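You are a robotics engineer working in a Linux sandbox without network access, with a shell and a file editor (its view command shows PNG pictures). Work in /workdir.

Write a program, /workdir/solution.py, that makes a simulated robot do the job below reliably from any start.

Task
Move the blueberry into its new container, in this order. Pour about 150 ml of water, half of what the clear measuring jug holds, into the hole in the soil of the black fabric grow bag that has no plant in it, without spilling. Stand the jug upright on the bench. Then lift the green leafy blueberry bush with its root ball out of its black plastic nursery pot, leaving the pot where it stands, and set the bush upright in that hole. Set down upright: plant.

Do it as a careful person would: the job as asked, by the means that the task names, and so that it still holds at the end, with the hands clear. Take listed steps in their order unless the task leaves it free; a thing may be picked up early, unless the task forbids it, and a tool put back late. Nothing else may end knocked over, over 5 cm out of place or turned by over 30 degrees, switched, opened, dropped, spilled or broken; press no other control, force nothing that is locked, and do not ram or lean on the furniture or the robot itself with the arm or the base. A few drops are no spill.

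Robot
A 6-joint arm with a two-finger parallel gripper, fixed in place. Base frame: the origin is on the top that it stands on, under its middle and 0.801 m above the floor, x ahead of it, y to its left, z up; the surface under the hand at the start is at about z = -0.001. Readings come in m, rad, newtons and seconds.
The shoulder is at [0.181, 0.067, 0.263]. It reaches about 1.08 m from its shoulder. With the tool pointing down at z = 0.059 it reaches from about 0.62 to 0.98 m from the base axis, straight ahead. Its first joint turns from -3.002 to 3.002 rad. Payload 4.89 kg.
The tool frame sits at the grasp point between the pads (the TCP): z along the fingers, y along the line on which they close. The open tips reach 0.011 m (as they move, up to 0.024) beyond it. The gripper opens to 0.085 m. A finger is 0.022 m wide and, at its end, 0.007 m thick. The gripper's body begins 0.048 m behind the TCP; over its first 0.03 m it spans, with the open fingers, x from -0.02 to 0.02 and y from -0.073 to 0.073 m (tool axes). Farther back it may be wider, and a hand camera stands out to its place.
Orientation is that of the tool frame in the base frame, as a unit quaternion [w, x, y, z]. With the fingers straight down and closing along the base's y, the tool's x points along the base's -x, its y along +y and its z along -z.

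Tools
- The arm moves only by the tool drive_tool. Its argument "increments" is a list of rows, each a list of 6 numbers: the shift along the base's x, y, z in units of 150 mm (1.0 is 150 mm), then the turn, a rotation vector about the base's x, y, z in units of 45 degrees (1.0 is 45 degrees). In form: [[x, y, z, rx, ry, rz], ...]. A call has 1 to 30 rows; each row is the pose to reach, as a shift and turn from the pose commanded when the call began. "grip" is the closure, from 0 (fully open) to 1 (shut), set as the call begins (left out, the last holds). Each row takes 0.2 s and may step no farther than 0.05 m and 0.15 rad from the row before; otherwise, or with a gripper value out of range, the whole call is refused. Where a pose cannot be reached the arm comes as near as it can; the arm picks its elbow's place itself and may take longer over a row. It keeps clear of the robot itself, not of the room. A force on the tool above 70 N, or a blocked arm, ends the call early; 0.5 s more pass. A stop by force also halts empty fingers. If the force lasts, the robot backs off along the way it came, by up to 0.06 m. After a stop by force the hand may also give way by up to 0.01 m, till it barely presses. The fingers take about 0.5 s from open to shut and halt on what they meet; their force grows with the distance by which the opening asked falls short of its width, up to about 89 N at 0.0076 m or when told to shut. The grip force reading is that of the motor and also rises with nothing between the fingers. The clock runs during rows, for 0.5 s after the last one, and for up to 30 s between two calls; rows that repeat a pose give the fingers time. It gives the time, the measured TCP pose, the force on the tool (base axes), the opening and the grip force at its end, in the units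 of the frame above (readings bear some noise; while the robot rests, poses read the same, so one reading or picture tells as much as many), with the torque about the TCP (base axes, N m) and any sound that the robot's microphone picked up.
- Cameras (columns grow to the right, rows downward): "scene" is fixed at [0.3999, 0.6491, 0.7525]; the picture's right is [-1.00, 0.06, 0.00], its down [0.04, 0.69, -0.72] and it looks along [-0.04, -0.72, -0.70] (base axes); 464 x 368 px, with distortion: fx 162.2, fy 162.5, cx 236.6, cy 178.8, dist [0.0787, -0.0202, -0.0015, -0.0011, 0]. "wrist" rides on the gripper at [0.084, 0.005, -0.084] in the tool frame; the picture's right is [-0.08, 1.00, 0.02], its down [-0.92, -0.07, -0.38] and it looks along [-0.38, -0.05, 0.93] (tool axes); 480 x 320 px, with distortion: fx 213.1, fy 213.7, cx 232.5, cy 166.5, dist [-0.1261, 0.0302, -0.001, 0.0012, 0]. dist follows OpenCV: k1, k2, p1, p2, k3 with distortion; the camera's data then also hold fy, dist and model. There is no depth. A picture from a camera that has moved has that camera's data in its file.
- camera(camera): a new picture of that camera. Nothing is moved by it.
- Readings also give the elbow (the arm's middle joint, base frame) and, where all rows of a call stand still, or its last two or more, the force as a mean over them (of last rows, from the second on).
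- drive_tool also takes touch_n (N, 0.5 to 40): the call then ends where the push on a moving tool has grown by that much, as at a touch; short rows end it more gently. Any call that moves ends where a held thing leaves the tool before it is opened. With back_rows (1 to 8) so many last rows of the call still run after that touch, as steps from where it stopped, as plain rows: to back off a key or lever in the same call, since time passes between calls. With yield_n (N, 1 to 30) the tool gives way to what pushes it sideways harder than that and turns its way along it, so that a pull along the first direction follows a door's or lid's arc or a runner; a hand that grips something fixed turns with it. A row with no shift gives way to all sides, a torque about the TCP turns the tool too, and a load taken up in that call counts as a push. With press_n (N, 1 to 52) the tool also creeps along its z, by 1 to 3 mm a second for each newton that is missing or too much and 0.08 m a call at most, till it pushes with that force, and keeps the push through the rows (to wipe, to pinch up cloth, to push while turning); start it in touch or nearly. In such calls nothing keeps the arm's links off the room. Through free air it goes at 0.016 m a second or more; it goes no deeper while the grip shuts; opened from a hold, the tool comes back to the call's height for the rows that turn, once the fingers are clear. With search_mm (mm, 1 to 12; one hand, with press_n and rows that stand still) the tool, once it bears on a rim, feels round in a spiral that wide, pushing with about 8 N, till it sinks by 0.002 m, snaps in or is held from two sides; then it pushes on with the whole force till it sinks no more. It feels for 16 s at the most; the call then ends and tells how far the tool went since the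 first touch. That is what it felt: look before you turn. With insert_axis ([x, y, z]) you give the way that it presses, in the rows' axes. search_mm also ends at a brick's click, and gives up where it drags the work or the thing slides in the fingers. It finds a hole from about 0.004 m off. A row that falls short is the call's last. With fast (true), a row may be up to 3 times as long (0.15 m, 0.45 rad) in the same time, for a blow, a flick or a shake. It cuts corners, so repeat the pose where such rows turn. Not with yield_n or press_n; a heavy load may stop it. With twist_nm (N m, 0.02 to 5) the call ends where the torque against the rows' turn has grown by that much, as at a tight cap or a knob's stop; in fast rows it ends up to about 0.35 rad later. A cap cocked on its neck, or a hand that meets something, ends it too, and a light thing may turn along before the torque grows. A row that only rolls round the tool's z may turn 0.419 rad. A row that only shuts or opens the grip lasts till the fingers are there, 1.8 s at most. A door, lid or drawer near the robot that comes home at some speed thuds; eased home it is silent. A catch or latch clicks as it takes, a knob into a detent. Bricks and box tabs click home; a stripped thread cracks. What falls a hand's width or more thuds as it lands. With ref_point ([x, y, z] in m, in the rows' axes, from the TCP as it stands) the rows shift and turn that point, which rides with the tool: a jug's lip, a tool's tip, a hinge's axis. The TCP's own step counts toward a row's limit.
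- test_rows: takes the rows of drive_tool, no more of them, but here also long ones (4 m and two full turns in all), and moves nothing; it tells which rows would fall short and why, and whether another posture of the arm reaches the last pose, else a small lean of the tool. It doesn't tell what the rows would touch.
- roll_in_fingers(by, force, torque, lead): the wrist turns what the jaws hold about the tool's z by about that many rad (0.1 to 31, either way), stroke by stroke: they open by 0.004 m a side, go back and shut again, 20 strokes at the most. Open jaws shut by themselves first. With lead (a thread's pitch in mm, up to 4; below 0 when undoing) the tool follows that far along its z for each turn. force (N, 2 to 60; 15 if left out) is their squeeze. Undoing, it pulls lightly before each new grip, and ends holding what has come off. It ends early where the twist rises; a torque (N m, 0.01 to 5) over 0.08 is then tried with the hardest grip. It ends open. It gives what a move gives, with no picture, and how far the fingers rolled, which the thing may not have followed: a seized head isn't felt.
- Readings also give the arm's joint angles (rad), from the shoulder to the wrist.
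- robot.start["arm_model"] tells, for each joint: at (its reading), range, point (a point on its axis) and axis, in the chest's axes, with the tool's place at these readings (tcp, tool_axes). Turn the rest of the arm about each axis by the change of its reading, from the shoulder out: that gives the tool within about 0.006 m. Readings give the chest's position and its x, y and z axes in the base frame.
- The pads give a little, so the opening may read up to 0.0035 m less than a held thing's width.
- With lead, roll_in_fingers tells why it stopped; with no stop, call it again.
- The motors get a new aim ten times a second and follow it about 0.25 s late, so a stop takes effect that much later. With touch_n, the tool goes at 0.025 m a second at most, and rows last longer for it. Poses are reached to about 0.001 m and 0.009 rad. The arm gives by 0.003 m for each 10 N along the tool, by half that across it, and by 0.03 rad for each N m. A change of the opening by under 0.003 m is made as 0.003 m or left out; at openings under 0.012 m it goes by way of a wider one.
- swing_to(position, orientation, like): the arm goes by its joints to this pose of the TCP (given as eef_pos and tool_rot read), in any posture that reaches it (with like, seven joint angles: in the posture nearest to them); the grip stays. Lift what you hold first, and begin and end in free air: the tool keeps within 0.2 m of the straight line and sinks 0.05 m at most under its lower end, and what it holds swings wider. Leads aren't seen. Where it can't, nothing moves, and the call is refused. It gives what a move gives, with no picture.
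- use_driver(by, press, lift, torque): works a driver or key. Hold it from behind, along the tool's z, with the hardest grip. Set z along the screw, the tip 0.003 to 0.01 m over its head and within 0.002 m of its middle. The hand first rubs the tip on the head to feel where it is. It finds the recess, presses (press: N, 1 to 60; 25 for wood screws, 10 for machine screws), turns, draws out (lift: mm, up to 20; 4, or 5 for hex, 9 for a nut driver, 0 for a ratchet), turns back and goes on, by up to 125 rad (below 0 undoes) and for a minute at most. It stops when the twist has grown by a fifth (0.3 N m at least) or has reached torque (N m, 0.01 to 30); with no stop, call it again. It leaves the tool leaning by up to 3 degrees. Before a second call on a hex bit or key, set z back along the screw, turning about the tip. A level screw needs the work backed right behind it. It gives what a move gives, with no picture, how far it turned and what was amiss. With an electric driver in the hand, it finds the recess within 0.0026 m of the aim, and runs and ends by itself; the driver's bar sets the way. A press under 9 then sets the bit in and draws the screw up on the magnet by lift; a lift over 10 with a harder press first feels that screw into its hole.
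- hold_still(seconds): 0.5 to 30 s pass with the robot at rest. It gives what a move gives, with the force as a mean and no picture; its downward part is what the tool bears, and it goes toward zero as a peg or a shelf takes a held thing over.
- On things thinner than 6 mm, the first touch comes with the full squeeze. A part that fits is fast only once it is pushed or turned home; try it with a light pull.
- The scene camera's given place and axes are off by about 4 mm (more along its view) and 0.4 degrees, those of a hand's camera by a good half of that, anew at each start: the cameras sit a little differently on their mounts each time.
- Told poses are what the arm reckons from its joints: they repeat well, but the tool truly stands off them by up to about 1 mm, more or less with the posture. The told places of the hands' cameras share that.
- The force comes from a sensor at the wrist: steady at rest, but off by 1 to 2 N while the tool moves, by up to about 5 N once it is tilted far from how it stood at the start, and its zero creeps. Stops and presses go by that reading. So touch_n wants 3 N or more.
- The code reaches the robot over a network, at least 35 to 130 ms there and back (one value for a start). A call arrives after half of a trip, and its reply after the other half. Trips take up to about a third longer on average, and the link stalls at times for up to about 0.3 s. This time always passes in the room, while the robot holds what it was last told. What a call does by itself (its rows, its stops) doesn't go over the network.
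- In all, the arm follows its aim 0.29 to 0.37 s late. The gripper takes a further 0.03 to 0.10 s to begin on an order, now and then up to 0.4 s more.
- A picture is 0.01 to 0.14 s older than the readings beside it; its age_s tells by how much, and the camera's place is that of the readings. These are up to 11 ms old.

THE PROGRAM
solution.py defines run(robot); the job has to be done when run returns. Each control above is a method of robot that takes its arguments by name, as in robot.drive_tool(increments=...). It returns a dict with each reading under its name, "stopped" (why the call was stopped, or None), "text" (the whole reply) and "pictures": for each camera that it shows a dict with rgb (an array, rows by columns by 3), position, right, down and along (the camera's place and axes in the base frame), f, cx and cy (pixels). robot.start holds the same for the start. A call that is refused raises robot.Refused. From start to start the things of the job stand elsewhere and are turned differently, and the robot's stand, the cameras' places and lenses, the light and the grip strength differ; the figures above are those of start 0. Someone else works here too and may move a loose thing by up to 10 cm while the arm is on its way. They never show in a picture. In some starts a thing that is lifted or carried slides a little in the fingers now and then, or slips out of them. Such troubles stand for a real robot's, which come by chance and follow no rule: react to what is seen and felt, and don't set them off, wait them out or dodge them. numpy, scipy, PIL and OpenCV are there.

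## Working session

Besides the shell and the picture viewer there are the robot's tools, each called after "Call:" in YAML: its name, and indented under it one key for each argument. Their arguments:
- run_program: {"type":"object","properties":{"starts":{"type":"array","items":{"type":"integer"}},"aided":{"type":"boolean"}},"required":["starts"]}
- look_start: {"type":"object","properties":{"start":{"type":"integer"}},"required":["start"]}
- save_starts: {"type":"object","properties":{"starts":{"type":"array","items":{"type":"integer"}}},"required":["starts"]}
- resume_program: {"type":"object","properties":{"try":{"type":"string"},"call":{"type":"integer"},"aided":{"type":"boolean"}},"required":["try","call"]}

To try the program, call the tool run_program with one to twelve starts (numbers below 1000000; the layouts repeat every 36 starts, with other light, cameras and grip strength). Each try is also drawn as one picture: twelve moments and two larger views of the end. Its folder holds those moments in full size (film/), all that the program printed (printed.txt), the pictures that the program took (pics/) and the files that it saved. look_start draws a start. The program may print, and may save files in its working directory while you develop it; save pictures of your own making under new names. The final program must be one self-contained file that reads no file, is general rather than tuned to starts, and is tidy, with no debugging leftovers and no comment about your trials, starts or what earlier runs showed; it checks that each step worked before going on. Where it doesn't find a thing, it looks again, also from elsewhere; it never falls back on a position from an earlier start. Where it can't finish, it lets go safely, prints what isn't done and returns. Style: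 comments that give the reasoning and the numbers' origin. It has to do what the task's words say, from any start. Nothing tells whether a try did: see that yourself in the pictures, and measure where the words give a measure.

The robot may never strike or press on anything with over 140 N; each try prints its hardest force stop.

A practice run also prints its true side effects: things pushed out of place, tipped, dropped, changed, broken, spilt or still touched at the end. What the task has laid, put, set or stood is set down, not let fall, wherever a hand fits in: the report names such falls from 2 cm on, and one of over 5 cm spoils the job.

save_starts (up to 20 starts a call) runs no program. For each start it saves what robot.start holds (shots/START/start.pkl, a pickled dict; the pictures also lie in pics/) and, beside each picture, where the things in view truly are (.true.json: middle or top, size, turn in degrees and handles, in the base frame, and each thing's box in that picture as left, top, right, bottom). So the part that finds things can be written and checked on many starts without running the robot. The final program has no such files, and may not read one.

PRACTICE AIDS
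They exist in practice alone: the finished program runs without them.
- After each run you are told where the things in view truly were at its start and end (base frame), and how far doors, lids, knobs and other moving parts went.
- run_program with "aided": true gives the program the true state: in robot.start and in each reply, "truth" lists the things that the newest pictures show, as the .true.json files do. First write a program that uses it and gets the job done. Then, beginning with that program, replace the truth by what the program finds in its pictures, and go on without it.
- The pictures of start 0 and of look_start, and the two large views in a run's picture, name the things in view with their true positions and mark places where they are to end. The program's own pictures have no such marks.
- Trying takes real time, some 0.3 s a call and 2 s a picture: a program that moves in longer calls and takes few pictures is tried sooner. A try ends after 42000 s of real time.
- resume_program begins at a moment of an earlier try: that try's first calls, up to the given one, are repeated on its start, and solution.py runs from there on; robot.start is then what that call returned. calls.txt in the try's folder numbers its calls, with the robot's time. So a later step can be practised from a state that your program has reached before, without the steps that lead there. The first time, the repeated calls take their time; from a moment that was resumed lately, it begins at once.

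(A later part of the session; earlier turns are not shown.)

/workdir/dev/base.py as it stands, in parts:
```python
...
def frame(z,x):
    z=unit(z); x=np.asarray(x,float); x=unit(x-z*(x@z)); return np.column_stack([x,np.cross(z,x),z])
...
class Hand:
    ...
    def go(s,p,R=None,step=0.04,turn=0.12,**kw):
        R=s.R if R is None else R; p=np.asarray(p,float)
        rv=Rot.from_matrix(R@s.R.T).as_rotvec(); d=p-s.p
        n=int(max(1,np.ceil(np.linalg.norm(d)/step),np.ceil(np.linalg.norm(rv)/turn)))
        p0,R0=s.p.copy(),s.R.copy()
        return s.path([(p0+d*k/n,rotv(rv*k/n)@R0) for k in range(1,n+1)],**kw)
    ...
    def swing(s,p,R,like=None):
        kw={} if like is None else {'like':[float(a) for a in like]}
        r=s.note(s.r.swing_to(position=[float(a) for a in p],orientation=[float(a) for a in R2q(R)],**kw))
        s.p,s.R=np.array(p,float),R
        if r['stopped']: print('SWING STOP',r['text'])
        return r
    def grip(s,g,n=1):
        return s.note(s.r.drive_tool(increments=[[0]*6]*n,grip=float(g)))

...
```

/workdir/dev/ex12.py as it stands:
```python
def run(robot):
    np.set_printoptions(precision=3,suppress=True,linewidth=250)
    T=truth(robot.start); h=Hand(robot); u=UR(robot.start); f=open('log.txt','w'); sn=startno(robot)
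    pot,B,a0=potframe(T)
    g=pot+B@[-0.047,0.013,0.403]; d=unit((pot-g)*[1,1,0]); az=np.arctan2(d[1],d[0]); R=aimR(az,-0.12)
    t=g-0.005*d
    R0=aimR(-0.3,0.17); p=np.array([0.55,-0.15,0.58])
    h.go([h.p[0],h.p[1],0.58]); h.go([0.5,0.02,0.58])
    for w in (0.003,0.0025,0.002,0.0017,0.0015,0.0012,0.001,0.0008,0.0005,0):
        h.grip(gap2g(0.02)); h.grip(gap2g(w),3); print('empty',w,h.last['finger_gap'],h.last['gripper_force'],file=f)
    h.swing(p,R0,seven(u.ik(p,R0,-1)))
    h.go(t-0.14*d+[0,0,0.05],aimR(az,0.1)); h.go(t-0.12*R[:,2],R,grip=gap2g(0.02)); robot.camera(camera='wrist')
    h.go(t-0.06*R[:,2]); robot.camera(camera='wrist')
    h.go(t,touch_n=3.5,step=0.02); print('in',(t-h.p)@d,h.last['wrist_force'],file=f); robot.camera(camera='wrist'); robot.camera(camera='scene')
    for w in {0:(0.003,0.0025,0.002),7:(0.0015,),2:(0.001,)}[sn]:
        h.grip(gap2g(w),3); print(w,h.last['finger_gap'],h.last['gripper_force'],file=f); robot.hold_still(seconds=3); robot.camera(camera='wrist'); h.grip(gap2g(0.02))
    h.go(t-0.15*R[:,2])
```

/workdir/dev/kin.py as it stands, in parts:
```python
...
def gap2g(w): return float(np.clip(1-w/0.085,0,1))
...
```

View /workdir/dev/a.png

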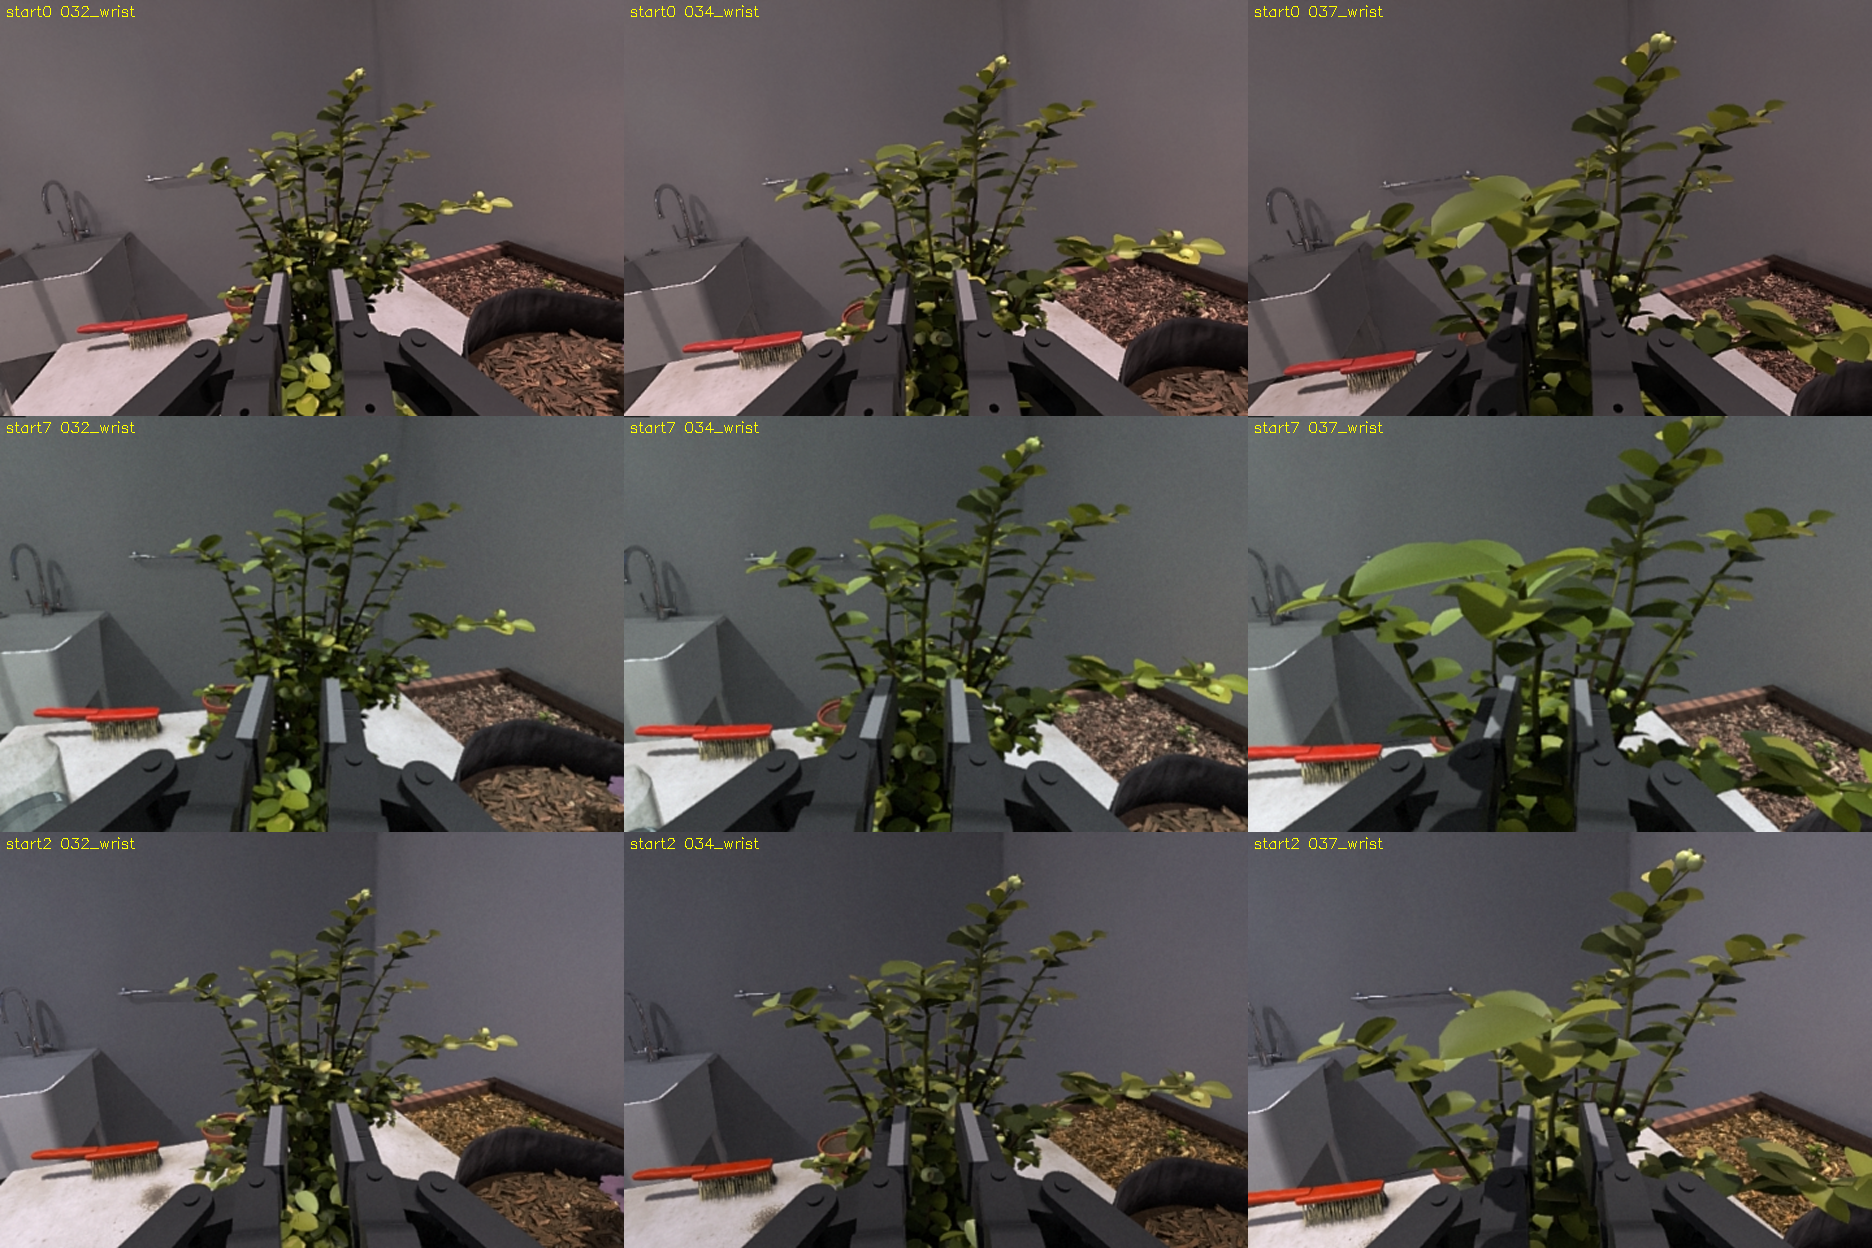

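```bash
cd /workdir && python3 - <<'E'
s=open('dev/ex12.py').read()
a=s.index("    for w in (0.003,0.0025,0.002,0.0017"); b=s.index("    h.swing(")
s=s[:a]+s[b:]
a=s.index("    for w in {0:"); b=s.index("    h.go(t-0.15*R")
s=s[:a]+'''    for seq in ((0.003,),(0.002,),(0.0018,),(0,0.002),(0,0.0031),(0.008,0.002),(0.0055,0.002),(0.003,0.0018),(0.0025,),(0.003,)):
        o=str(seq)
        for w in seq:
            h.grip(gap2g(w),1); o+=' || %.4f %.0f'%(h.last['finger_gap'],h.last['gripper_force'])
            for k in range(3): r=robot.hold_still(seconds=0.7); o+=' | %.4f %.0f'%(r['finger_gap'],r['gripper_force'])
        print(o,file=f); h.grip(gap2g(0.02))
'''+s[b:]
open('dev/ex13.py','w').write(s.replace("; robot.camera(camera='wrist')","").replace("; robot.camera(camera='scene')",""))
E
cat dev/base.py dev/kin.py dev/plan.py dev/ex13.py > solution.py
```

```text
(no output)
```

Call:
run_program:
  starts: [0,2]
  aided: true

```text
start 0: the program ran to its end; ended at 113 s after 78 calls; force stops 0; side effects: none; picture: runs/016_start0/film.png
truly, at the start (base frame, m): measuring jug middle [0.791, 0.129, 0.072], turned 176.0 degrees; open grow bag middle [0.355, -0.256, 0.076], turned -178.0 degrees; potting bench top [0.127, -0.35, -0.001], turned -178.0 degrees; blueberry plant middle [0.692, -0.417, 0.26], turned -178.0 degrees; planting hole top [0.355, -0.255, 0.04], turned -178.0 degrees; grow bag rim middle [0.354, -0.256, 0.193]
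truly, at the end (base frame, m): measuring jug middle [0.791, 0.129, 0.072], turned 176.0 degrees; open grow bag middle [0.355, -0.256, 0.076], turned -178.0 degrees; blueberry plant middle [0.691, -0.418, 0.259], turned -179.0 degrees; grow bag rim middle [0.354, -0.256, 0.193]; black nursery pot middle [0.704, -0.402, 0.092], turned -125.0 degrees; planted grow bag middle [0.502, -0.648, 0.163], turned -178.0 degrees

start 2: the program ran to its end; ended at 127 s after 78 calls; force stops 0; side effects: none; picture: runs/016_start2/film.png
truly, at the start (base frame, m): measuring jug middle [0.706, 0.03, 0.067], turned 156.0 degrees; open grow bag middle [0.411, -0.313, 0.072], turned 178.0 degrees; potting bench top [0.176, -0.388, -0.005], turned 178.0 degrees; blueberry plant middle [0.733, -0.501, 0.255], turned 178.0 degrees
truly, at the end (base frame, m): measuring jug middle [0.706, 0.03, 0.067], turned 156.0 degrees; open grow bag middle [0.411, -0.313, 0.072], turned 178.0 degrees; blueberry plant middle [0.732, -0.502, 0.255], turned 176.0 degrees; grow bag rim middle [0.41, -0.312, 0.188]; black nursery pot middle [0.746, -0.486, 0.088], turned -130.0 degrees; planted grow bag middle [0.525, -0.715, 0.159], turned 178.0 degrees
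```

```bash
cd /workdir && for d in $(ls -d runs/* | tail -2); do echo == $d; cat $d/log.txt; done
```

```text
== runs/016_start0
in 0.0 [-0.1, 1.1, 3.5]
(0.003,) || 0.0037 31 | 0.0037 31 | 0.0037 32 | 0.0037 31
(0.002,) || 0.0037 40 | 0.0037 40 | 0.0037 40 | 0.0037 39
(0.0018,) || 0.0037 41 | 0.0037 41 | 0.0037 41 | 0.0037 41
(0, 0.002) || 0.0037 85 | 0.0037 85 | 0.0037 84 | 0.0037 84 || 0.0037 40 | 0.0037 40 | 0.0037 40 | 0.0037 40
(0, 0.0031) || 0.0037 44 | 0.0037 43 | 0.0037 43 | 0.0037 44 || 0.0037 43 | 0.0037 44 | 0.0037 43 | 0.0037 43
(0.008, 0.002) || 0.0076 0 | 0.0076 0 | 0.0076 0 | 0.0076 0 || 0.0037 58 | 0.0037 58 | 0.0037 57 | 0.0037 58
(0.0055, 0.002) || 0.0037 76 | 0.0037 76 | 0.0037 76 | 0.0037 76 || 0.0037 75 | 0.0037 76 | 0.0037 76 | 0.0037 76
(0.003, 0.0018) || 0.0037 29 | 0.0037 28 | 0.0037 29 | 0.0037 29 || 0.0037 85 | 0.0037 85 | 0.0037 84 | 0.0037 85
(0.0025,) || 0.0037 34 | 0.0037 34 | 0.0037 33 | 0.0037 34
(0.003,) || 0.0037 84 | 0.0037 84 | 0.0037 85 | 0.0037 85
== runs/016_start2
in 0.0 [0.0, -0.5, 8.3]
(0.003,) || 0.0035 75 | 0.0035 76 | 0.0035 75 | 0.0035 75
(0.002,) || 0.0035 75 | 0.0035 75 | 0.0035 75 | 0.0035 75
(0.0018,) || 0.0035 75 | 0.0035 75 | 0.0035 74 | 0.0035 75
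(0, 0.002) || 0.0035 40 | 0.0035 40 | 0.0035 40 | 0.0035 40 || 0.0035 40 | 0.0035 40 | 0.0035 40 | 0.0035 40
(0, 0.0031) || 0.0035 74 | 0.0035 75 | 0.0035 74 | 0.0035 75 || 0.0035 28 | 0.0035 28 | 0.0035 28 | 0.0035 28
(0.008, 0.002) || 0.0081 0 | 0.0081 0 | 0.0081 0 | 0.0081 0 || 0.0035 41 | 0.0035 41 | 0.0035 41 | 0.0035 40
(0.0055, 0.002) || 0.0065 0 | 0.0065 0 | 0.0065 0 | 0.0065 0 || 0.0035 55 | 0.0035 55 | 0.0035 55 | 0.0035 55
(0.003, 0.0018) || 0.0035 40 | 0.0035 39 | 0.0035 38 | 0.0035 39 || 0.0035 39 | 0.0035 39 | 0.0035 38 | 0.0035 39
(0.0025,) || 0.0035 56 | 0.0035 57 | 0.0035 57 | 0.0035 57
(0.003,) || 0.0035 35 | 0.0035 35 | 0.0035 36 | 0.0035 35
```

```bash
mkdir -p /workdir/src && cd /workdir && cat > src/a_head.py <<'E'
"""Water the planting hole from the jug, then move the blueberry from its pot into the hole.

The jug is wider than the gripper and its smooth handle swivels between flat pads, so it
is pinched by its wall.  The amount poured is set by the tilt and checked on the water level.
The root ball is wider than the gripper too, and leaves hide the crown, so the bush is
lifted by a bare cane near its middle.

Units are metres, radians, newtons and millilitres.  A pose is (position, rotation matrix)
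in the base frame.
"""
from collections import namedtuple

import cv2
import numpy as np
from scipy import ndimage
from scipy.optimize import brentq
from scipy.spatial.transform import Rotation

UP = np.array([0.0, 0.0, 1.0])

# The things' shapes, measured in calibrated pictures; heights count from the bench.
# Jug frame: origin under the middle of the bottom, x towards the handle, z up.
JUG_HEIGHT = 0.145
JUG_FLOOR = 0.003                       # thickness of the bottom
JUG_RADIUS = 0.0445                     # inside, at the bottom
JUG_FLARE = 0.09                        # the radius grows by this much per unit of height
JUG_REACH = 0.10                        # out to the handle's back
JUG_LIP = np.array([-0.076, 0.0, 0.143])
BAG_RADIUS, BAG_HEIGHT = 0.175, 0.246   # the wavy rim at its widest and highest
SOIL_RADIUS, SOIL_HEIGHT = 0.152, 0.154
HOLE_RADIUS, HOLE_FLOOR = 0.11, 0.041
POT_FOOT, POT_RADIUS, POT_HEIGHT = 0.085, 0.111, 0.186
BALL_FOOT = 0.08                        # radius of the root ball's underside
BUSH_RADIUS, BUSH_HEIGHT = 0.15, 0.52
BUSH_MASS_HEIGHT = 0.127                # the centre of mass, from the angle at which it hangs
LOW_CLUTTER, TALL_CLUTTER = 0.09, 0.36  # hand tools and small pots; bottles and sacks


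class GiveUp(Exception):
    """The job cannot go on; the text says why."""


class Slipped(Exception):
    """What the fingers held is no longer between them."""


# ---------------------------------------------------------------- geometry

def unit(v):
    return np.asarray(v, float) / np.linalg.norm(v)


def flat(v):
    return np.asarray(v, float) * [1, 1, 0]


def apart(a, b):
    """Horizontal distance."""
    return np.linalg.norm(flat(a - b), axis=-1)


def heading(angle):
    return np.stack([np.cos(angle), np.sin(angle), np.zeros_like(angle, float)], -1)


def bearing(v):
    return np.arctan2(v[1], v[0])


def wrap(angle):
    return (angle + np.pi) % (2 * np.pi) - np.pi


def turn(vector):
    return Rotation.from_rotvec(vector).as_matrix()


def turn_between(a, b):
    return Rotation.from_matrix(b @ a.T).as_rotvec()


def pointing(azimuth, pitch):
    """Tool axes with the fingers along azimuth, pitched down, and the camera on top."""
    z = heading(azimuth) * np.cos(pitch) - UP * np.sin(pitch)
    x = heading(azimuth) * np.sin(pitch) + UP * np.cos(pitch)
    return np.column_stack([x, np.cross(z, x), z])


def compose(a, b):
    return a[0] + a[1] @ b[0], a[1] @ b[1]


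def inverse(pose):
    return -pose[1].T @ pose[0], pose[1].T


def shifted(pose, by):
    return pose[0] + by, pose[1]


def subdivide(poses, step=0.03, swing=0.12):
    """The same way with no step longer than step and no turn wider than swing."""
    out = [poses[0]]
    for a, b in zip(poses, poses[1:]):
        shift, spin = b[0] - a[0], turn_between(a[1], b[1])
        n = int(np.ceil(max(np.linalg.norm(shift) / step, np.linalg.norm(spin) / swing, 1)))
        out += [(a[0] + shift * k / n, turn(spin * k / n) @ a[1]) for k in range(1, n + 1)]
    return out


E
cat > src/b_arm.py <<'E'
# ---------------------------------------------------------------- the arm and the room

JOINTS = [0, 1, 3, 4, 5, 6]     # the third of the seven readings is a dummy
WRIST_UNDER, WRIST_OVER = 1, -1  # sign of the fifth joint: where the wrist lies behind a level tool


class Arm:
    """Closed-form kinematics: three parallel middle joints and an offset wrist."""

    def __init__(self, start):
        model = start["arm_model"]
        point, axis = np.array(model["point"])[JOINTS], np.array(model["axis"])[JOINTS]
        self.low, self.high = np.array(model["range"])[JOINTS].T
        self.root = point[0] + start["chest position"]
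        self.upper = np.linalg.norm(np.cross(point[2] - point[1], axis[1]))
        self.fore = np.linalg.norm(np.cross(point[3] - point[2], axis[1]))
        self.side = (point[4] - point[0]) @ axis[1]
        self.wrist = abs((point[5] - point[4]) @ axis[4])
        self.tool = (np.array(model["tcp"]) - point[4]) @ axis[5]

    def chain(self, q):
        """The tool's pose, and the arm's left, elbow, forearm end and wrist centre."""
        out, left = heading(q[0]), heading(q[0] + np.pi / 2)

        def along(angle):
            return out * np.sin(angle) + UP * np.cos(angle)

        elbow = self.root + self.upper * along(q[1])
        end = elbow + self.fore * along(q[1] + q[2])
        bend = q[1] + q[2] - q[3]
        fifth = along(bend + np.pi / 2)
        centre = end + self.side * left + self.wrist * fifth
        z = left * np.cos(q[4]) - along(bend) * np.sin(q[4])
        x = -fifth * np.cos(q[5]) - np.cross(z, fifth) * np.sin(q[5])
        pose = centre + self.tool * z, np.column_stack([x, np.cross(z, x), z])
        return pose, (left, elbow, end, centre)

    def solve(self, pose, wrist):
        """Joint angles with the elbow up, or None."""
        x, _, z = pose[1].T
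        centre = pose[0] - self.tool * z - self.root
        radius = np.hypot(*centre[:2])
        if radius < self.side + 0.01:
            return None
        first = bearing(centre) - np.arcsin(self.side / radius)
        out, left = heading(first), heading(first + np.pi / 2)
        bend = np.arctan2(-wrist * (z @ out), -wrist * z[2])
        fifth = out * np.cos(bend) - UP * np.sin(bend)
        end = centre - self.wrist * fifth
        a, b = self.upper, self.fore
        cosine = ((end @ out) ** 2 + end[2] ** 2 - a * a - b * b) / (2 * a * b)
        if abs(cosine) > 1:
            return None
        third = np.arccos(cosine)
        second = np.arctan2(end @ out, end[2]) - np.arctan2(b * np.sin(third), a + b * cosine)
        fourth = (second + third - bend - self.low[3]) % (2 * np.pi) + self.low[3]
        q = np.array([first, second, third, fourth, wrist * np.arccos(np.clip(z @ left, -1, 1)),
                      np.arctan2(-x @ np.cross(z, fifth), -x @ fifth)])
        return q if np.all((q > self.low) & (q < self.high)) else None

    def balls(self, q):
        """Spheres (x, y, z, radius) round the upper arm, and round all beyond the elbow."""
        (tcp, axes), (left, elbow, end, centre) = self.chain(q)
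        z = axes[:, 2]

        def row(a, b, radius, n):
            return np.column_stack([np.linspace(a, b, n), np.full(n, radius)])

        offset = self.side * left
        return row(self.root + offset, elbow + offset, 0.06, 8), np.vstack([
            row(elbow, end, 0.045, 8), row(end + offset, centre, 0.045, 3),
            row(centre - 0.02 * z, tcp - 0.07 * z, 0.045, 6), row(tcp, tcp, 0.025, 1),
            row(tcp + axes @ [0.084, 0, -0.09], tcp + axes @ [-0.05, 0, -0.12], 0.035, 2)])

    def ease(self, q):
        """How far (0.2 m per radian) from joint ends, a straight elbow and a locked wrist.

        Beyond 2.6 rad on the fifth joint the hand folds back against the forearm."""
        return 0.2 * min((q - self.low).min() + 0.1, (self.high - q).min() + 0.1,
                         q[2] - 0.1, abs(q[4]) - 0.15, 2.6 - abs(q[4]))


class Room:
    """What the arm has to keep clear of."""

    def __init__(self):
        self.bench = 0.0        # the robot stands on the bench; refined once the jug is seen
        self.things = {}        # name: (foot, radius, height) of an upright cylinder
        self.back = None        # (point, normal) of the line behind which tall things may stand

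    def place(self, name):
        return flat(self.things[name][0]) + self.bench * UP

    def gap(self, balls, ignore=()):
        centre, radius = balls[:, :3], balls[:, 3]
        height = centre[:, 2] - self.bench
        gaps = [height - LOW_CLUTTER + 0.05 * (radius < 0.03)]   # the fingers may go lower
        if self.back is not None:
            gaps.append(np.maximum((centre - self.back[0]) @ self.back[1], height - TALL_CLUTTER))
        for name, (foot, size, top) in self.things.items():
            if name not in ignore:
                beside, above = apart(centre, foot) - size, height - top
                gaps.append(np.where((beside > 0) & (above > 0), np.hypot(beside, above),
                                     np.maximum(beside, above)))
        return (np.min(gaps, 0) - radius).min()


class Hand:
    """Moves the tool and keeps track of its commanded pose."""

    def __init__(self, robot, room):
        self.robot, self.room, self.arm = robot, room, Arm(robot.start)
        self.reading = robot.start
        self.pose = self.measured()
        self.holding = False
        camera = robot.start["pictures"]["wrist"]
        self.eye = self.pose[1].T @ (camera["position"] - self.pose[0])
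        self.squint = np.arcsin(-self.pose[1][:, 0] @ camera["along"])

    def measured(self):
        w, x, y, z = self.reading["tool_rot"]
        return np.array(self.reading["eef_pos"], float), Rotation.from_quat([x, y, z, w]).as_matrix()

    @property
    def joints(self):
        return np.array(self.reading["joint angles"])[JOINTS]

    @property
    def wrist(self):
        return WRIST_UNDER if self.joints[4] > 0 else WRIST_OVER

    @property
    def opening(self):
        return self.reading["finger_gap"]

    def joint_margin(self, q, ignore=()):
        upper, rest = self.arm.balls(q)
        between = np.linalg.norm(upper[:, None, :3] - rest[None, 10:, :3], axis=2)
        return min(self.room.gap(rest, ignore), (between - rest[10:, 3]).min() - 0.06)

    def margin(self, poses, wrist, ignore=()):
        """The least room to spare along a way; below zero if it cannot be followed."""
        least, before = 1.0, None
        for pose in subdivide(poses, 0.04, 0.2):
            q = self.arm.solve(pose, wrist)
            if q is None or (before is not None and np.abs(q - before).max() > 1.0):
                return -1.0
            least, before = min(least, self.arm.ease(q), self.joint_margin(q, ignore)), q
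            if least < 0:
                break
        return least

    def follow(self, poses, speed=0.2, spin=0.6, touch=None):
        """Go through the poses.  False if a touch or a block ended the move early."""
        options = {} if touch is None else {"touch_n": float(touch)}
        todo, stops = list(poses), 0
        while todo:
            todo = subdivide([self.pose] + todo, 0.2 * speed, 0.2 * spin)[1:]     # 0.2 s a row
            part = todo[:20]        # twenty rows turn by less than half a turn
            rows = [[*((p - self.pose[0]) / 0.15), *(turn_between(self.pose[1], r) / (np.pi / 4))]
                    for p, r in part]
            self.reading = self.robot.drive_tool(increments=np.array(rows).tolist(), **options)
            stopped, now = self.reading["stopped"], self.measured()
            short = np.linalg.norm(now[0] - part[-1][0]) > 0.03
            astray = stopped or short or "out of reach" in self.reading["text"]
            self.pose = now if astray else part[-1]
            self.check_hold()
            if not stopped and not short:
                todo = todo[len(part):]
            elif stopped and "left the tool" in stopped and stops < 6:
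                # Also told when leaves brush off the fingers or the load merely shifts.
                stops += 1
                off = [np.linalg.norm(p - now[0]) + 0.1 * np.linalg.norm(r - now[1]) for p, r in part]
                todo = todo[int(np.argmin(off)):]
            else:
                return False
        return True

    def move(self, poses, **how):
        if not self.follow(poses, **how):
            raise GiveUp("the arm was stopped on its way")

    def check_hold(self):
        if self.holding and self.opening < 0.001:       # wall and canes are 3 mm or more
            self.holding = False
            raise Slipped

    def grip(self, opening):
        closure = float(np.clip(1 - opening / 0.085, 0, 1))
        self.reading = self.robot.drive_tool(increments=[[0.0] * 6] * 2, grip=closure)

    def release(self, opening):
        self.holding = False
        self.grip(opening)

    def upward_force(self, seconds=1.0):
        self.reading = self.robot.hold_still(seconds=seconds)
        self.check_hold()
        return self.reading.get("mean force", self.reading["wrist_force"])[2]

    def route(self, goal):
        """Joint angles to pass on the way to goal: none, or some with the arm drawn up."""
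        def leg(a, b):
            return np.linspace(a, b, int(np.abs(b - a).max() / 0.1) + 2)

        def raised(q, share):
            return q + share * np.array([0, -q[1], 1.15 - q[2], 1.15 - q[1] - q[2], 0, 0])

        here = self.joints
        wanted = min(0.04, self.joint_margin(here), self.joint_margin(goal)) - 0.01
        for share in (0.0, 0.3, 0.6, 1.0):
            stops = [here, raised(here, share), raised(goal, share), goal]
            stops = np.clip(stops, self.arm.low, self.arm.high)
            legs = [leg(a, b) for a, b in zip(stops, stops[1:])]
            if all(self.joint_margin(q) > wanted for q in np.vstack(legs)):
                return legs
        return None

    def travel(self, pose, wrist):
        """Take the empty hand to pose.  False, with nothing moved, if there is no clear way."""
        goal = self.arm.solve(pose, wrist)
        legs = None if goal is None else self.route(goal)
        if legs is None:
            return False
        rise, cross, sink = ([self.arm.chain(q)[0] for q in leg[1:]] for leg in legs)
        if wrist != self.wrist:     # only a swing by the joints turns the wrist over
            self.move(rise)
            x, y, z, w = Rotation.from_matrix(cross[-1][1]).as_quat().tolist()
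            try:
                self.reading = self.robot.swing_to(
                    position=cross[-1][0].tolist(), orientation=[w, x, y, z],
                    like=np.insert(legs[1][-1], 2, 0.0).tolist())
            except self.robot.Refused:
                return False
            self.pose, rise, cross = self.measured(), [], []
        self.move(rise + cross + sink[:-1] + [pose], speed=0.24, spin=0.72)
        return True

    def camera_pose(self, target, azimuth, pitch, distance):
        """The tool pose that shows target a little above the picture's middle, clear of the fingers."""
        axes = pointing(azimuth, pitch - self.squint + 0.12)
        return target - distance * pointing(azimuth, pitch)[:, 2] - axes @ self.eye, axes

    def look(self):
        # The arm trails its aim and a picture may be 0.14 s old: let it come to rest first.
        self.reading = self.robot.hold_still(seconds=0.5)
        picture = self.robot.camera(camera="wrist")["pictures"]["wrist"]
        return View(picture, self.measured(), self.opening)

    def look_from(self, poses, wrist, count):
        """Pictures from the first count of the poses that can be reached safely."""
        views = []
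        for pose in poses:
            if len(views) < count and self.margin([pose], wrist) > 0.025 and self.travel(pose, wrist):
                views.append(self.look())
        return views


E
cat > src/d_jug.py <<'E'
# ---------------------------------------------------------------- pouring

PINCH_HEIGHT = 0.115    # the pads lie wholly below the rim, which stays 18 mm short of the palm
PINCH_OPENING = 0.04
OVER_RIM = 0.07 * UP    # from the pinch to where the fingertips are clear of the rim
CARRY_HEIGHT = BAG_HEIGHT + 0.045
STEEPEST_POUR = np.radians(74)
DRAIN_TIME = 4.0


def wall_pinch(angle, lean, camera_side):
    """The tool's pose in the jug frame, astride the wall at this angle from the handle."""
    down = np.array([[0.0, camera_side, 0], [camera_side, 0, 0], [0, 0, -1]])
    axes = turn([0, JUG_FLARE, 0]) @ turn([camera_side * lean, 0, 0]) @ down
    height = PINCH_HEIGHT + 0.015 * lean        # a leaning palm hangs lower on one side
    return compose((np.zeros(3), turn(angle * UP)), (np.array([jug_radius(height), 0, height]), axes))


def water_kept(tilt):
    """What stays in the jug at this tilt: all that lies lower than the spout."""
    z = np.linspace(JUG_FLOOR, JUG_HEIGHT, 200)
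    radius = jug_radius(z)
    edge = POUR_EDGE + (JUG_LIP[2] - z) / np.tan(tilt)
    angle = np.arccos(np.clip(-edge / radius, -1, 1))
    return 1e6 * np.mean(radius ** 2 * (angle - np.sin(2 * angle) / 2)) * (z[-1] - z[0])


def pouring_pose(hole, azimuth, tilt):
    """The jug tilted towards azimuth, its lip over the hole, as low as the bag's rim allows."""
    axes = turn((azimuth + np.pi) * UP) @ turn([0, -tilt, 0])
    heel = min((axes @ ([-JUG_RADIUS, 0, 0] - JUG_LIP))[2], 0)
    lowest = np.interp(tilt, [0, 1], [CARRY_HEIGHT, BAG_HEIGHT + 0.025])
    lip = hole - 0.02 * heading(azimuth) + (lowest - heel) * UP     # the stream arcs forward
    return lip - axes @ JUG_LIP, axes


def carry_way(room, jug, goal, spin, low):
    """Upright jug poses from its place to goal: round the bush, and high only near the bag."""
    way = []
    for s in (1 - np.cos(np.linspace(0, np.pi, 30))) / 2:       # eased, so that nothing slops
        spot = flat(jug.foot + s * (goal - jug.foot))
        off = flat(spot - room.place("bush"))
        spot += unit(off) * max(0.0, BUSH_RADIUS + 0.21 - np.linalg.norm(off)) * min(1, 4 * s, 4 - 4 * s)
        beside = apart(spot, room.place("bag")) - BAG_RADIUS - JUG_REACH
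        height = np.interp(beside, [0.03, 0.2], [CARRY_HEIGHT, low])
        way.append((spot + (room.bench + height) * UP, turn((jug.yaw + s * spin) * UP)))
    return way


def holding(jug_poses, pinch):
    return [compose(pose, pinch) for pose in jug_poses]


def pinch_margin(hand, jug, pinch):
    at = compose(jug.pose, pinch)
    return hand.margin([shifted(at, OVER_RIM), at], WRIST_UNDER, ["jug"])


def pouring_choices(hand):
    """(margin, pinch, azimuth) for the pinches and directions in which the arm can pour."""
    hole, choices = hand.room.place("bag"), []
    # Fingers along the wall's slope seat themselves; beside the spout they stay dry.
    for angle in np.radians([-90, 90, -65, 65, -110, 110]):
        for camera_side in (1, -1):
            pinch, found = wall_pinch(angle, 0.0, camera_side), []
            for azimuth in np.radians(np.arange(0, 360, 10)):
                poses = [pouring_pose(hole, azimuth, t) for t in np.linspace(STEEPEST_POUR, 0, 8)]
                found.append((hand.margin(holding(poses, pinch), WRIST_UNDER, ["jug"]), azimuth))
            choices += [(m, pinch, azimuth) for m, azimuth in sorted(found)[-2:] if m > 0.02]
    return sorted(choices, key=lambda choice: -choice[0])


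def plan_pour(hand, jug, choices, least=0.025):
    """The best (pinch, azimuth, way) for the jug as it stands, or None."""
    hole, best = hand.room.place("bag"), None
    for margin, pinch, azimuth in choices:
        if margin <= least or pinch_margin(hand, jug, pinch) <= least:
            continue
        short = wrap(azimuth + np.pi - jug.yaw)
        for spin in (short, short - 2 * np.pi * np.sign(short)):
            way = carry_way(hand.room, jug, pouring_pose(hole, azimuth, 0.0)[0], spin, 0.05)
            poses = holding([shifted(jug.pose, OVER_RIM), jug.pose] + way, pinch)
            worst = min(margin, hand.margin(poses, WRIST_UNDER, ["jug"]))
            if worst > least:
                least, best = worst, (pinch, azimuth, way)
                break
    return best


def plan_fetch(hand, jug, choices, is_free):
    """(pinch, way) that stands an awkwardly placed jug where it can be taken for pouring."""
    inward = bearing(hand.arm.root - jug.foot)
    spots = [jug.foot + distance * heading(inward + side)
             for distance in (0.06, 0.12, 0.18, 0.24, 0.3) for side in (0, -0.5, 0.5, -1.2, 1.2)]
    spots = [jug.foot] + [spot for spot in spots if is_free(spot)]
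    # A leaning hand reaches farther but holds less surely, so it comes last.
    for lean in (0.0, 0.25, 0.5, 0.7):
        pinches = [wall_pinch(angle, lean, camera_side) for camera_side in (1, -1)
                   for angle in np.radians([-90, 90, -55, 55, -125, 125])]
        rated = sorted(((pinch_margin(hand, jug, p), p) for p in pinches), key=lambda r: -r[0])
        pinches = [pinch for margin, pinch in rated if margin > 0.025]
        for spot in spots if pinches else []:
            for spin in np.radians([0, -45, 45, -90, 90, -135, 135]):
                way = carry_way(hand.room, jug, spot, spin, 0.02)
                for pinch in pinches:
                    if hand.margin(holding([jug.pose] + way[::3], pinch), WRIST_UNDER, ["jug"]) > 0.02:
                        moved = jug._replace(foot=spot, yaw=jug.yaw + spin)
                        if pinch_margin(hand, moved, pinch) > 0.02 and plan_pour(hand, moved, choices, 0.04):
                            return pinch, way
                        break
    raise GiveUp("the jug stands where the arm cannot take it")


E
sed -i 's/^DRAIN_TIME = 4.0/DRAIN_TIME = 4.0\nPOUR_EDGE = -0.069/' src/d_jug.py
cat > dev/stub.py <<'E'
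class Jug(namedtuple("Jug","foot yaw level")):
    @property
    def pose(self): return self.foot,turn(self.yaw*UP)
def jug_radius(z): return JUG_RADIUS+JUG_FLARE*(z-JUG_FLOOR)
E
cat > dev/t8.py <<'E'
import pickle,json,time,sys
for f in ('src/a_head','src/b_arm','dev/stub','src/d_jug'): exec(open(f+'.py').read())
def load(s):
    d=pickle.load(open(f'shots/{s}/start.pkl','rb')); T={}
    for c in ('scene','wrist'):
        for t in json.load(open(f'shots/{s}/pics/000_{c}.true.json'))['things']: T[t['name']]=t
    class Rb: start=d
    room=Room(); hand=Hand(Rb,room); j=T['measuring jug']; a=np.radians(j['yaw']); room.bench=j['foot_top_z'][0]
    jug=Jug(np.array([*j['centre'][:2],room.bench])-0.0105*heading(a),a,0.047)
    pl=T['blueberry plant']; pot=np.array(pl['centre'])+turn(UP*np.radians(pl['yaw']+178))@[0.011,0.018,-0.261]; hole=np.array(T['open grow bag']['centre'])
    room.things={'bag':(hole,BAG_RADIUS,BAG_HEIGHT),'bush':(pot,BUSH_RADIUS,BUSH_HEIGHT),'jug':(jug.foot,JUG_REACH,JUG_HEIGHT)}
    n=np.cross(UP,unit(flat(pot-hole))); room.back=(hole-0.16*n,n)
    return hand,jug,T
if __name__=='__main__':
  print([(t,round(water_kept(np.radians(t)))) for t in range(54,78,2)])
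  for s in range(36):
    hand,jug,T=load(s); t=time.time(); ch=pouring_choices(hand); t1=time.time()-t; p=plan_pour(hand,jug,ch)
    if s==0: print([(round(m,3),round(np.degrees(bearing(pi[0]))),round(np.degrees(a))) for m,pi,a in ch])
    if p: print(s,len(ch),'direct',round(np.degrees(bearing(p[0][0]))),round(np.degrees(p[1])),'%.3f'%hand.margin(holding([jug.pose]+p[2],p[0]),1,['jug']),'%.1f %.1f'%(t1,time.time()-t))
    else:
        pi,way=plan_fetch(hand,jug,ch,lambda s:min(apart(s,hand.room.place('bag')),apart(s,hand.room.place('bush')))>0.33)
        print(s,len(ch),'FETCH',round(np.degrees(bearing(pi[0]))),'h %.3f'%pi[0][2],np.round(way[-1][0]-jug.foot,2),round(np.degrees(wrap(bearing(way[-1][1][:,0])-jug.yaw))),'%.1f %.1f'%(t1,time.time()-t))
E
python3 dev/t8.py
```

```text
[(54, 341), (56, 298), (58, 257), (60, 218), (62, 182), (64, 148), (66, 117), (68, 89), (70, 64), (72, 42), (74, 25), (76, 11)]
[(np.float64(0.063), -65, 0), (np.float64(0.059), 65, 110), (np.float64(0.052), 65, 100), (np.float64(0.051), -65, 350), (np.float64(0.049), -90, 0), (np.float64(0.049), 90, 200), (np.float64(0.048), -90, 350), (np.float64(0.041), 65, 110), (np.float64(0.041), 65, 200), (np.float64(0.041), -65, 0), (np.float64(0.041), -65, 350), (np.float64(0.033), 90, 190), (np.float64(0.031), -110, 0), (np.float64(0.031), -110, 10), (np.float64(0.031), 110, 200), (np.float64(0.031), 110, 190)]
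0 16 direct -65 0 0.050 0.8 0.8
1 16 direct -65 350 0.050 0.8 0.9
2 16 direct -65 350 0.050 0.8 0.8
3 16 FETCH -125 h 0.115 [0.   0.   0.02] -45 0.8 0.9
4 16 direct -90 0 0.050 0.8 0.8
5 16 direct -65 0 0.050 0.8 0.8
6 16 direct -65 0 0.050 0.8 0.8
7 16 direct -65 0 0.050 0.8 0.8
8 16 FETCH -90 h 0.126 [-0.14  0.12  0.02] 0 0.8 1.0
9 16 direct -65 0 0.030 0.8 0.9
10 16 direct -65 40 0.050 0.8 0.8
11 16 direct -65 0 0.050 0.8 0.8
12 16 direct -65 10 0.050 0.8 0.8
13 16 direct 65 110 0.050 0.8 0.8
14 16 direct -65 350 0.050 0.8 0.8
15 16 direct -65 350 0.050 0.8 0.8
16 16 direct -65 0 0.050 0.8 0.8
17 16 direct 65 120 0.044 0.8 0.9
18 16 direct -65 350 0.050 0.8 0.8
19 16 direct -65 350 0.050 0.8 0.8
20 16 direct -110 0 0.042 0.8 0.8
21 16 direct -65 350 0.050 0.8 0.9
22 16 direct 65 100 0.050 0.8 0.8
23 16 direct 65 110 0.050 0.8 0.8
24 16 direct 65 110 0.050 0.8 0.8
25 16 direct -65 350 0.050 0.8 0.8
26 16 direct -65 350 0.050 0.8 0.8
27 16 direct -65 0 0.050 0.8 0.8
28 16 direct 65 120 0.050 0.8 0.8
29 15 direct -90 350 0.050 0.8 0.8
30 16 direct 65 100 0.050 0.8 0.8
31 16 direct 65 110 0.050 0.8 0.8
32 16 direct 110 200 0.050 0.8 0.8
33 16 direct 110 190 0.047 0.8 0.8
34 16 FETCH -125 h 0.119 [-0.06  0.    0.02] -45 0.8 0.9
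35 16 direct -65 350 0.050 0.8 0.8
```

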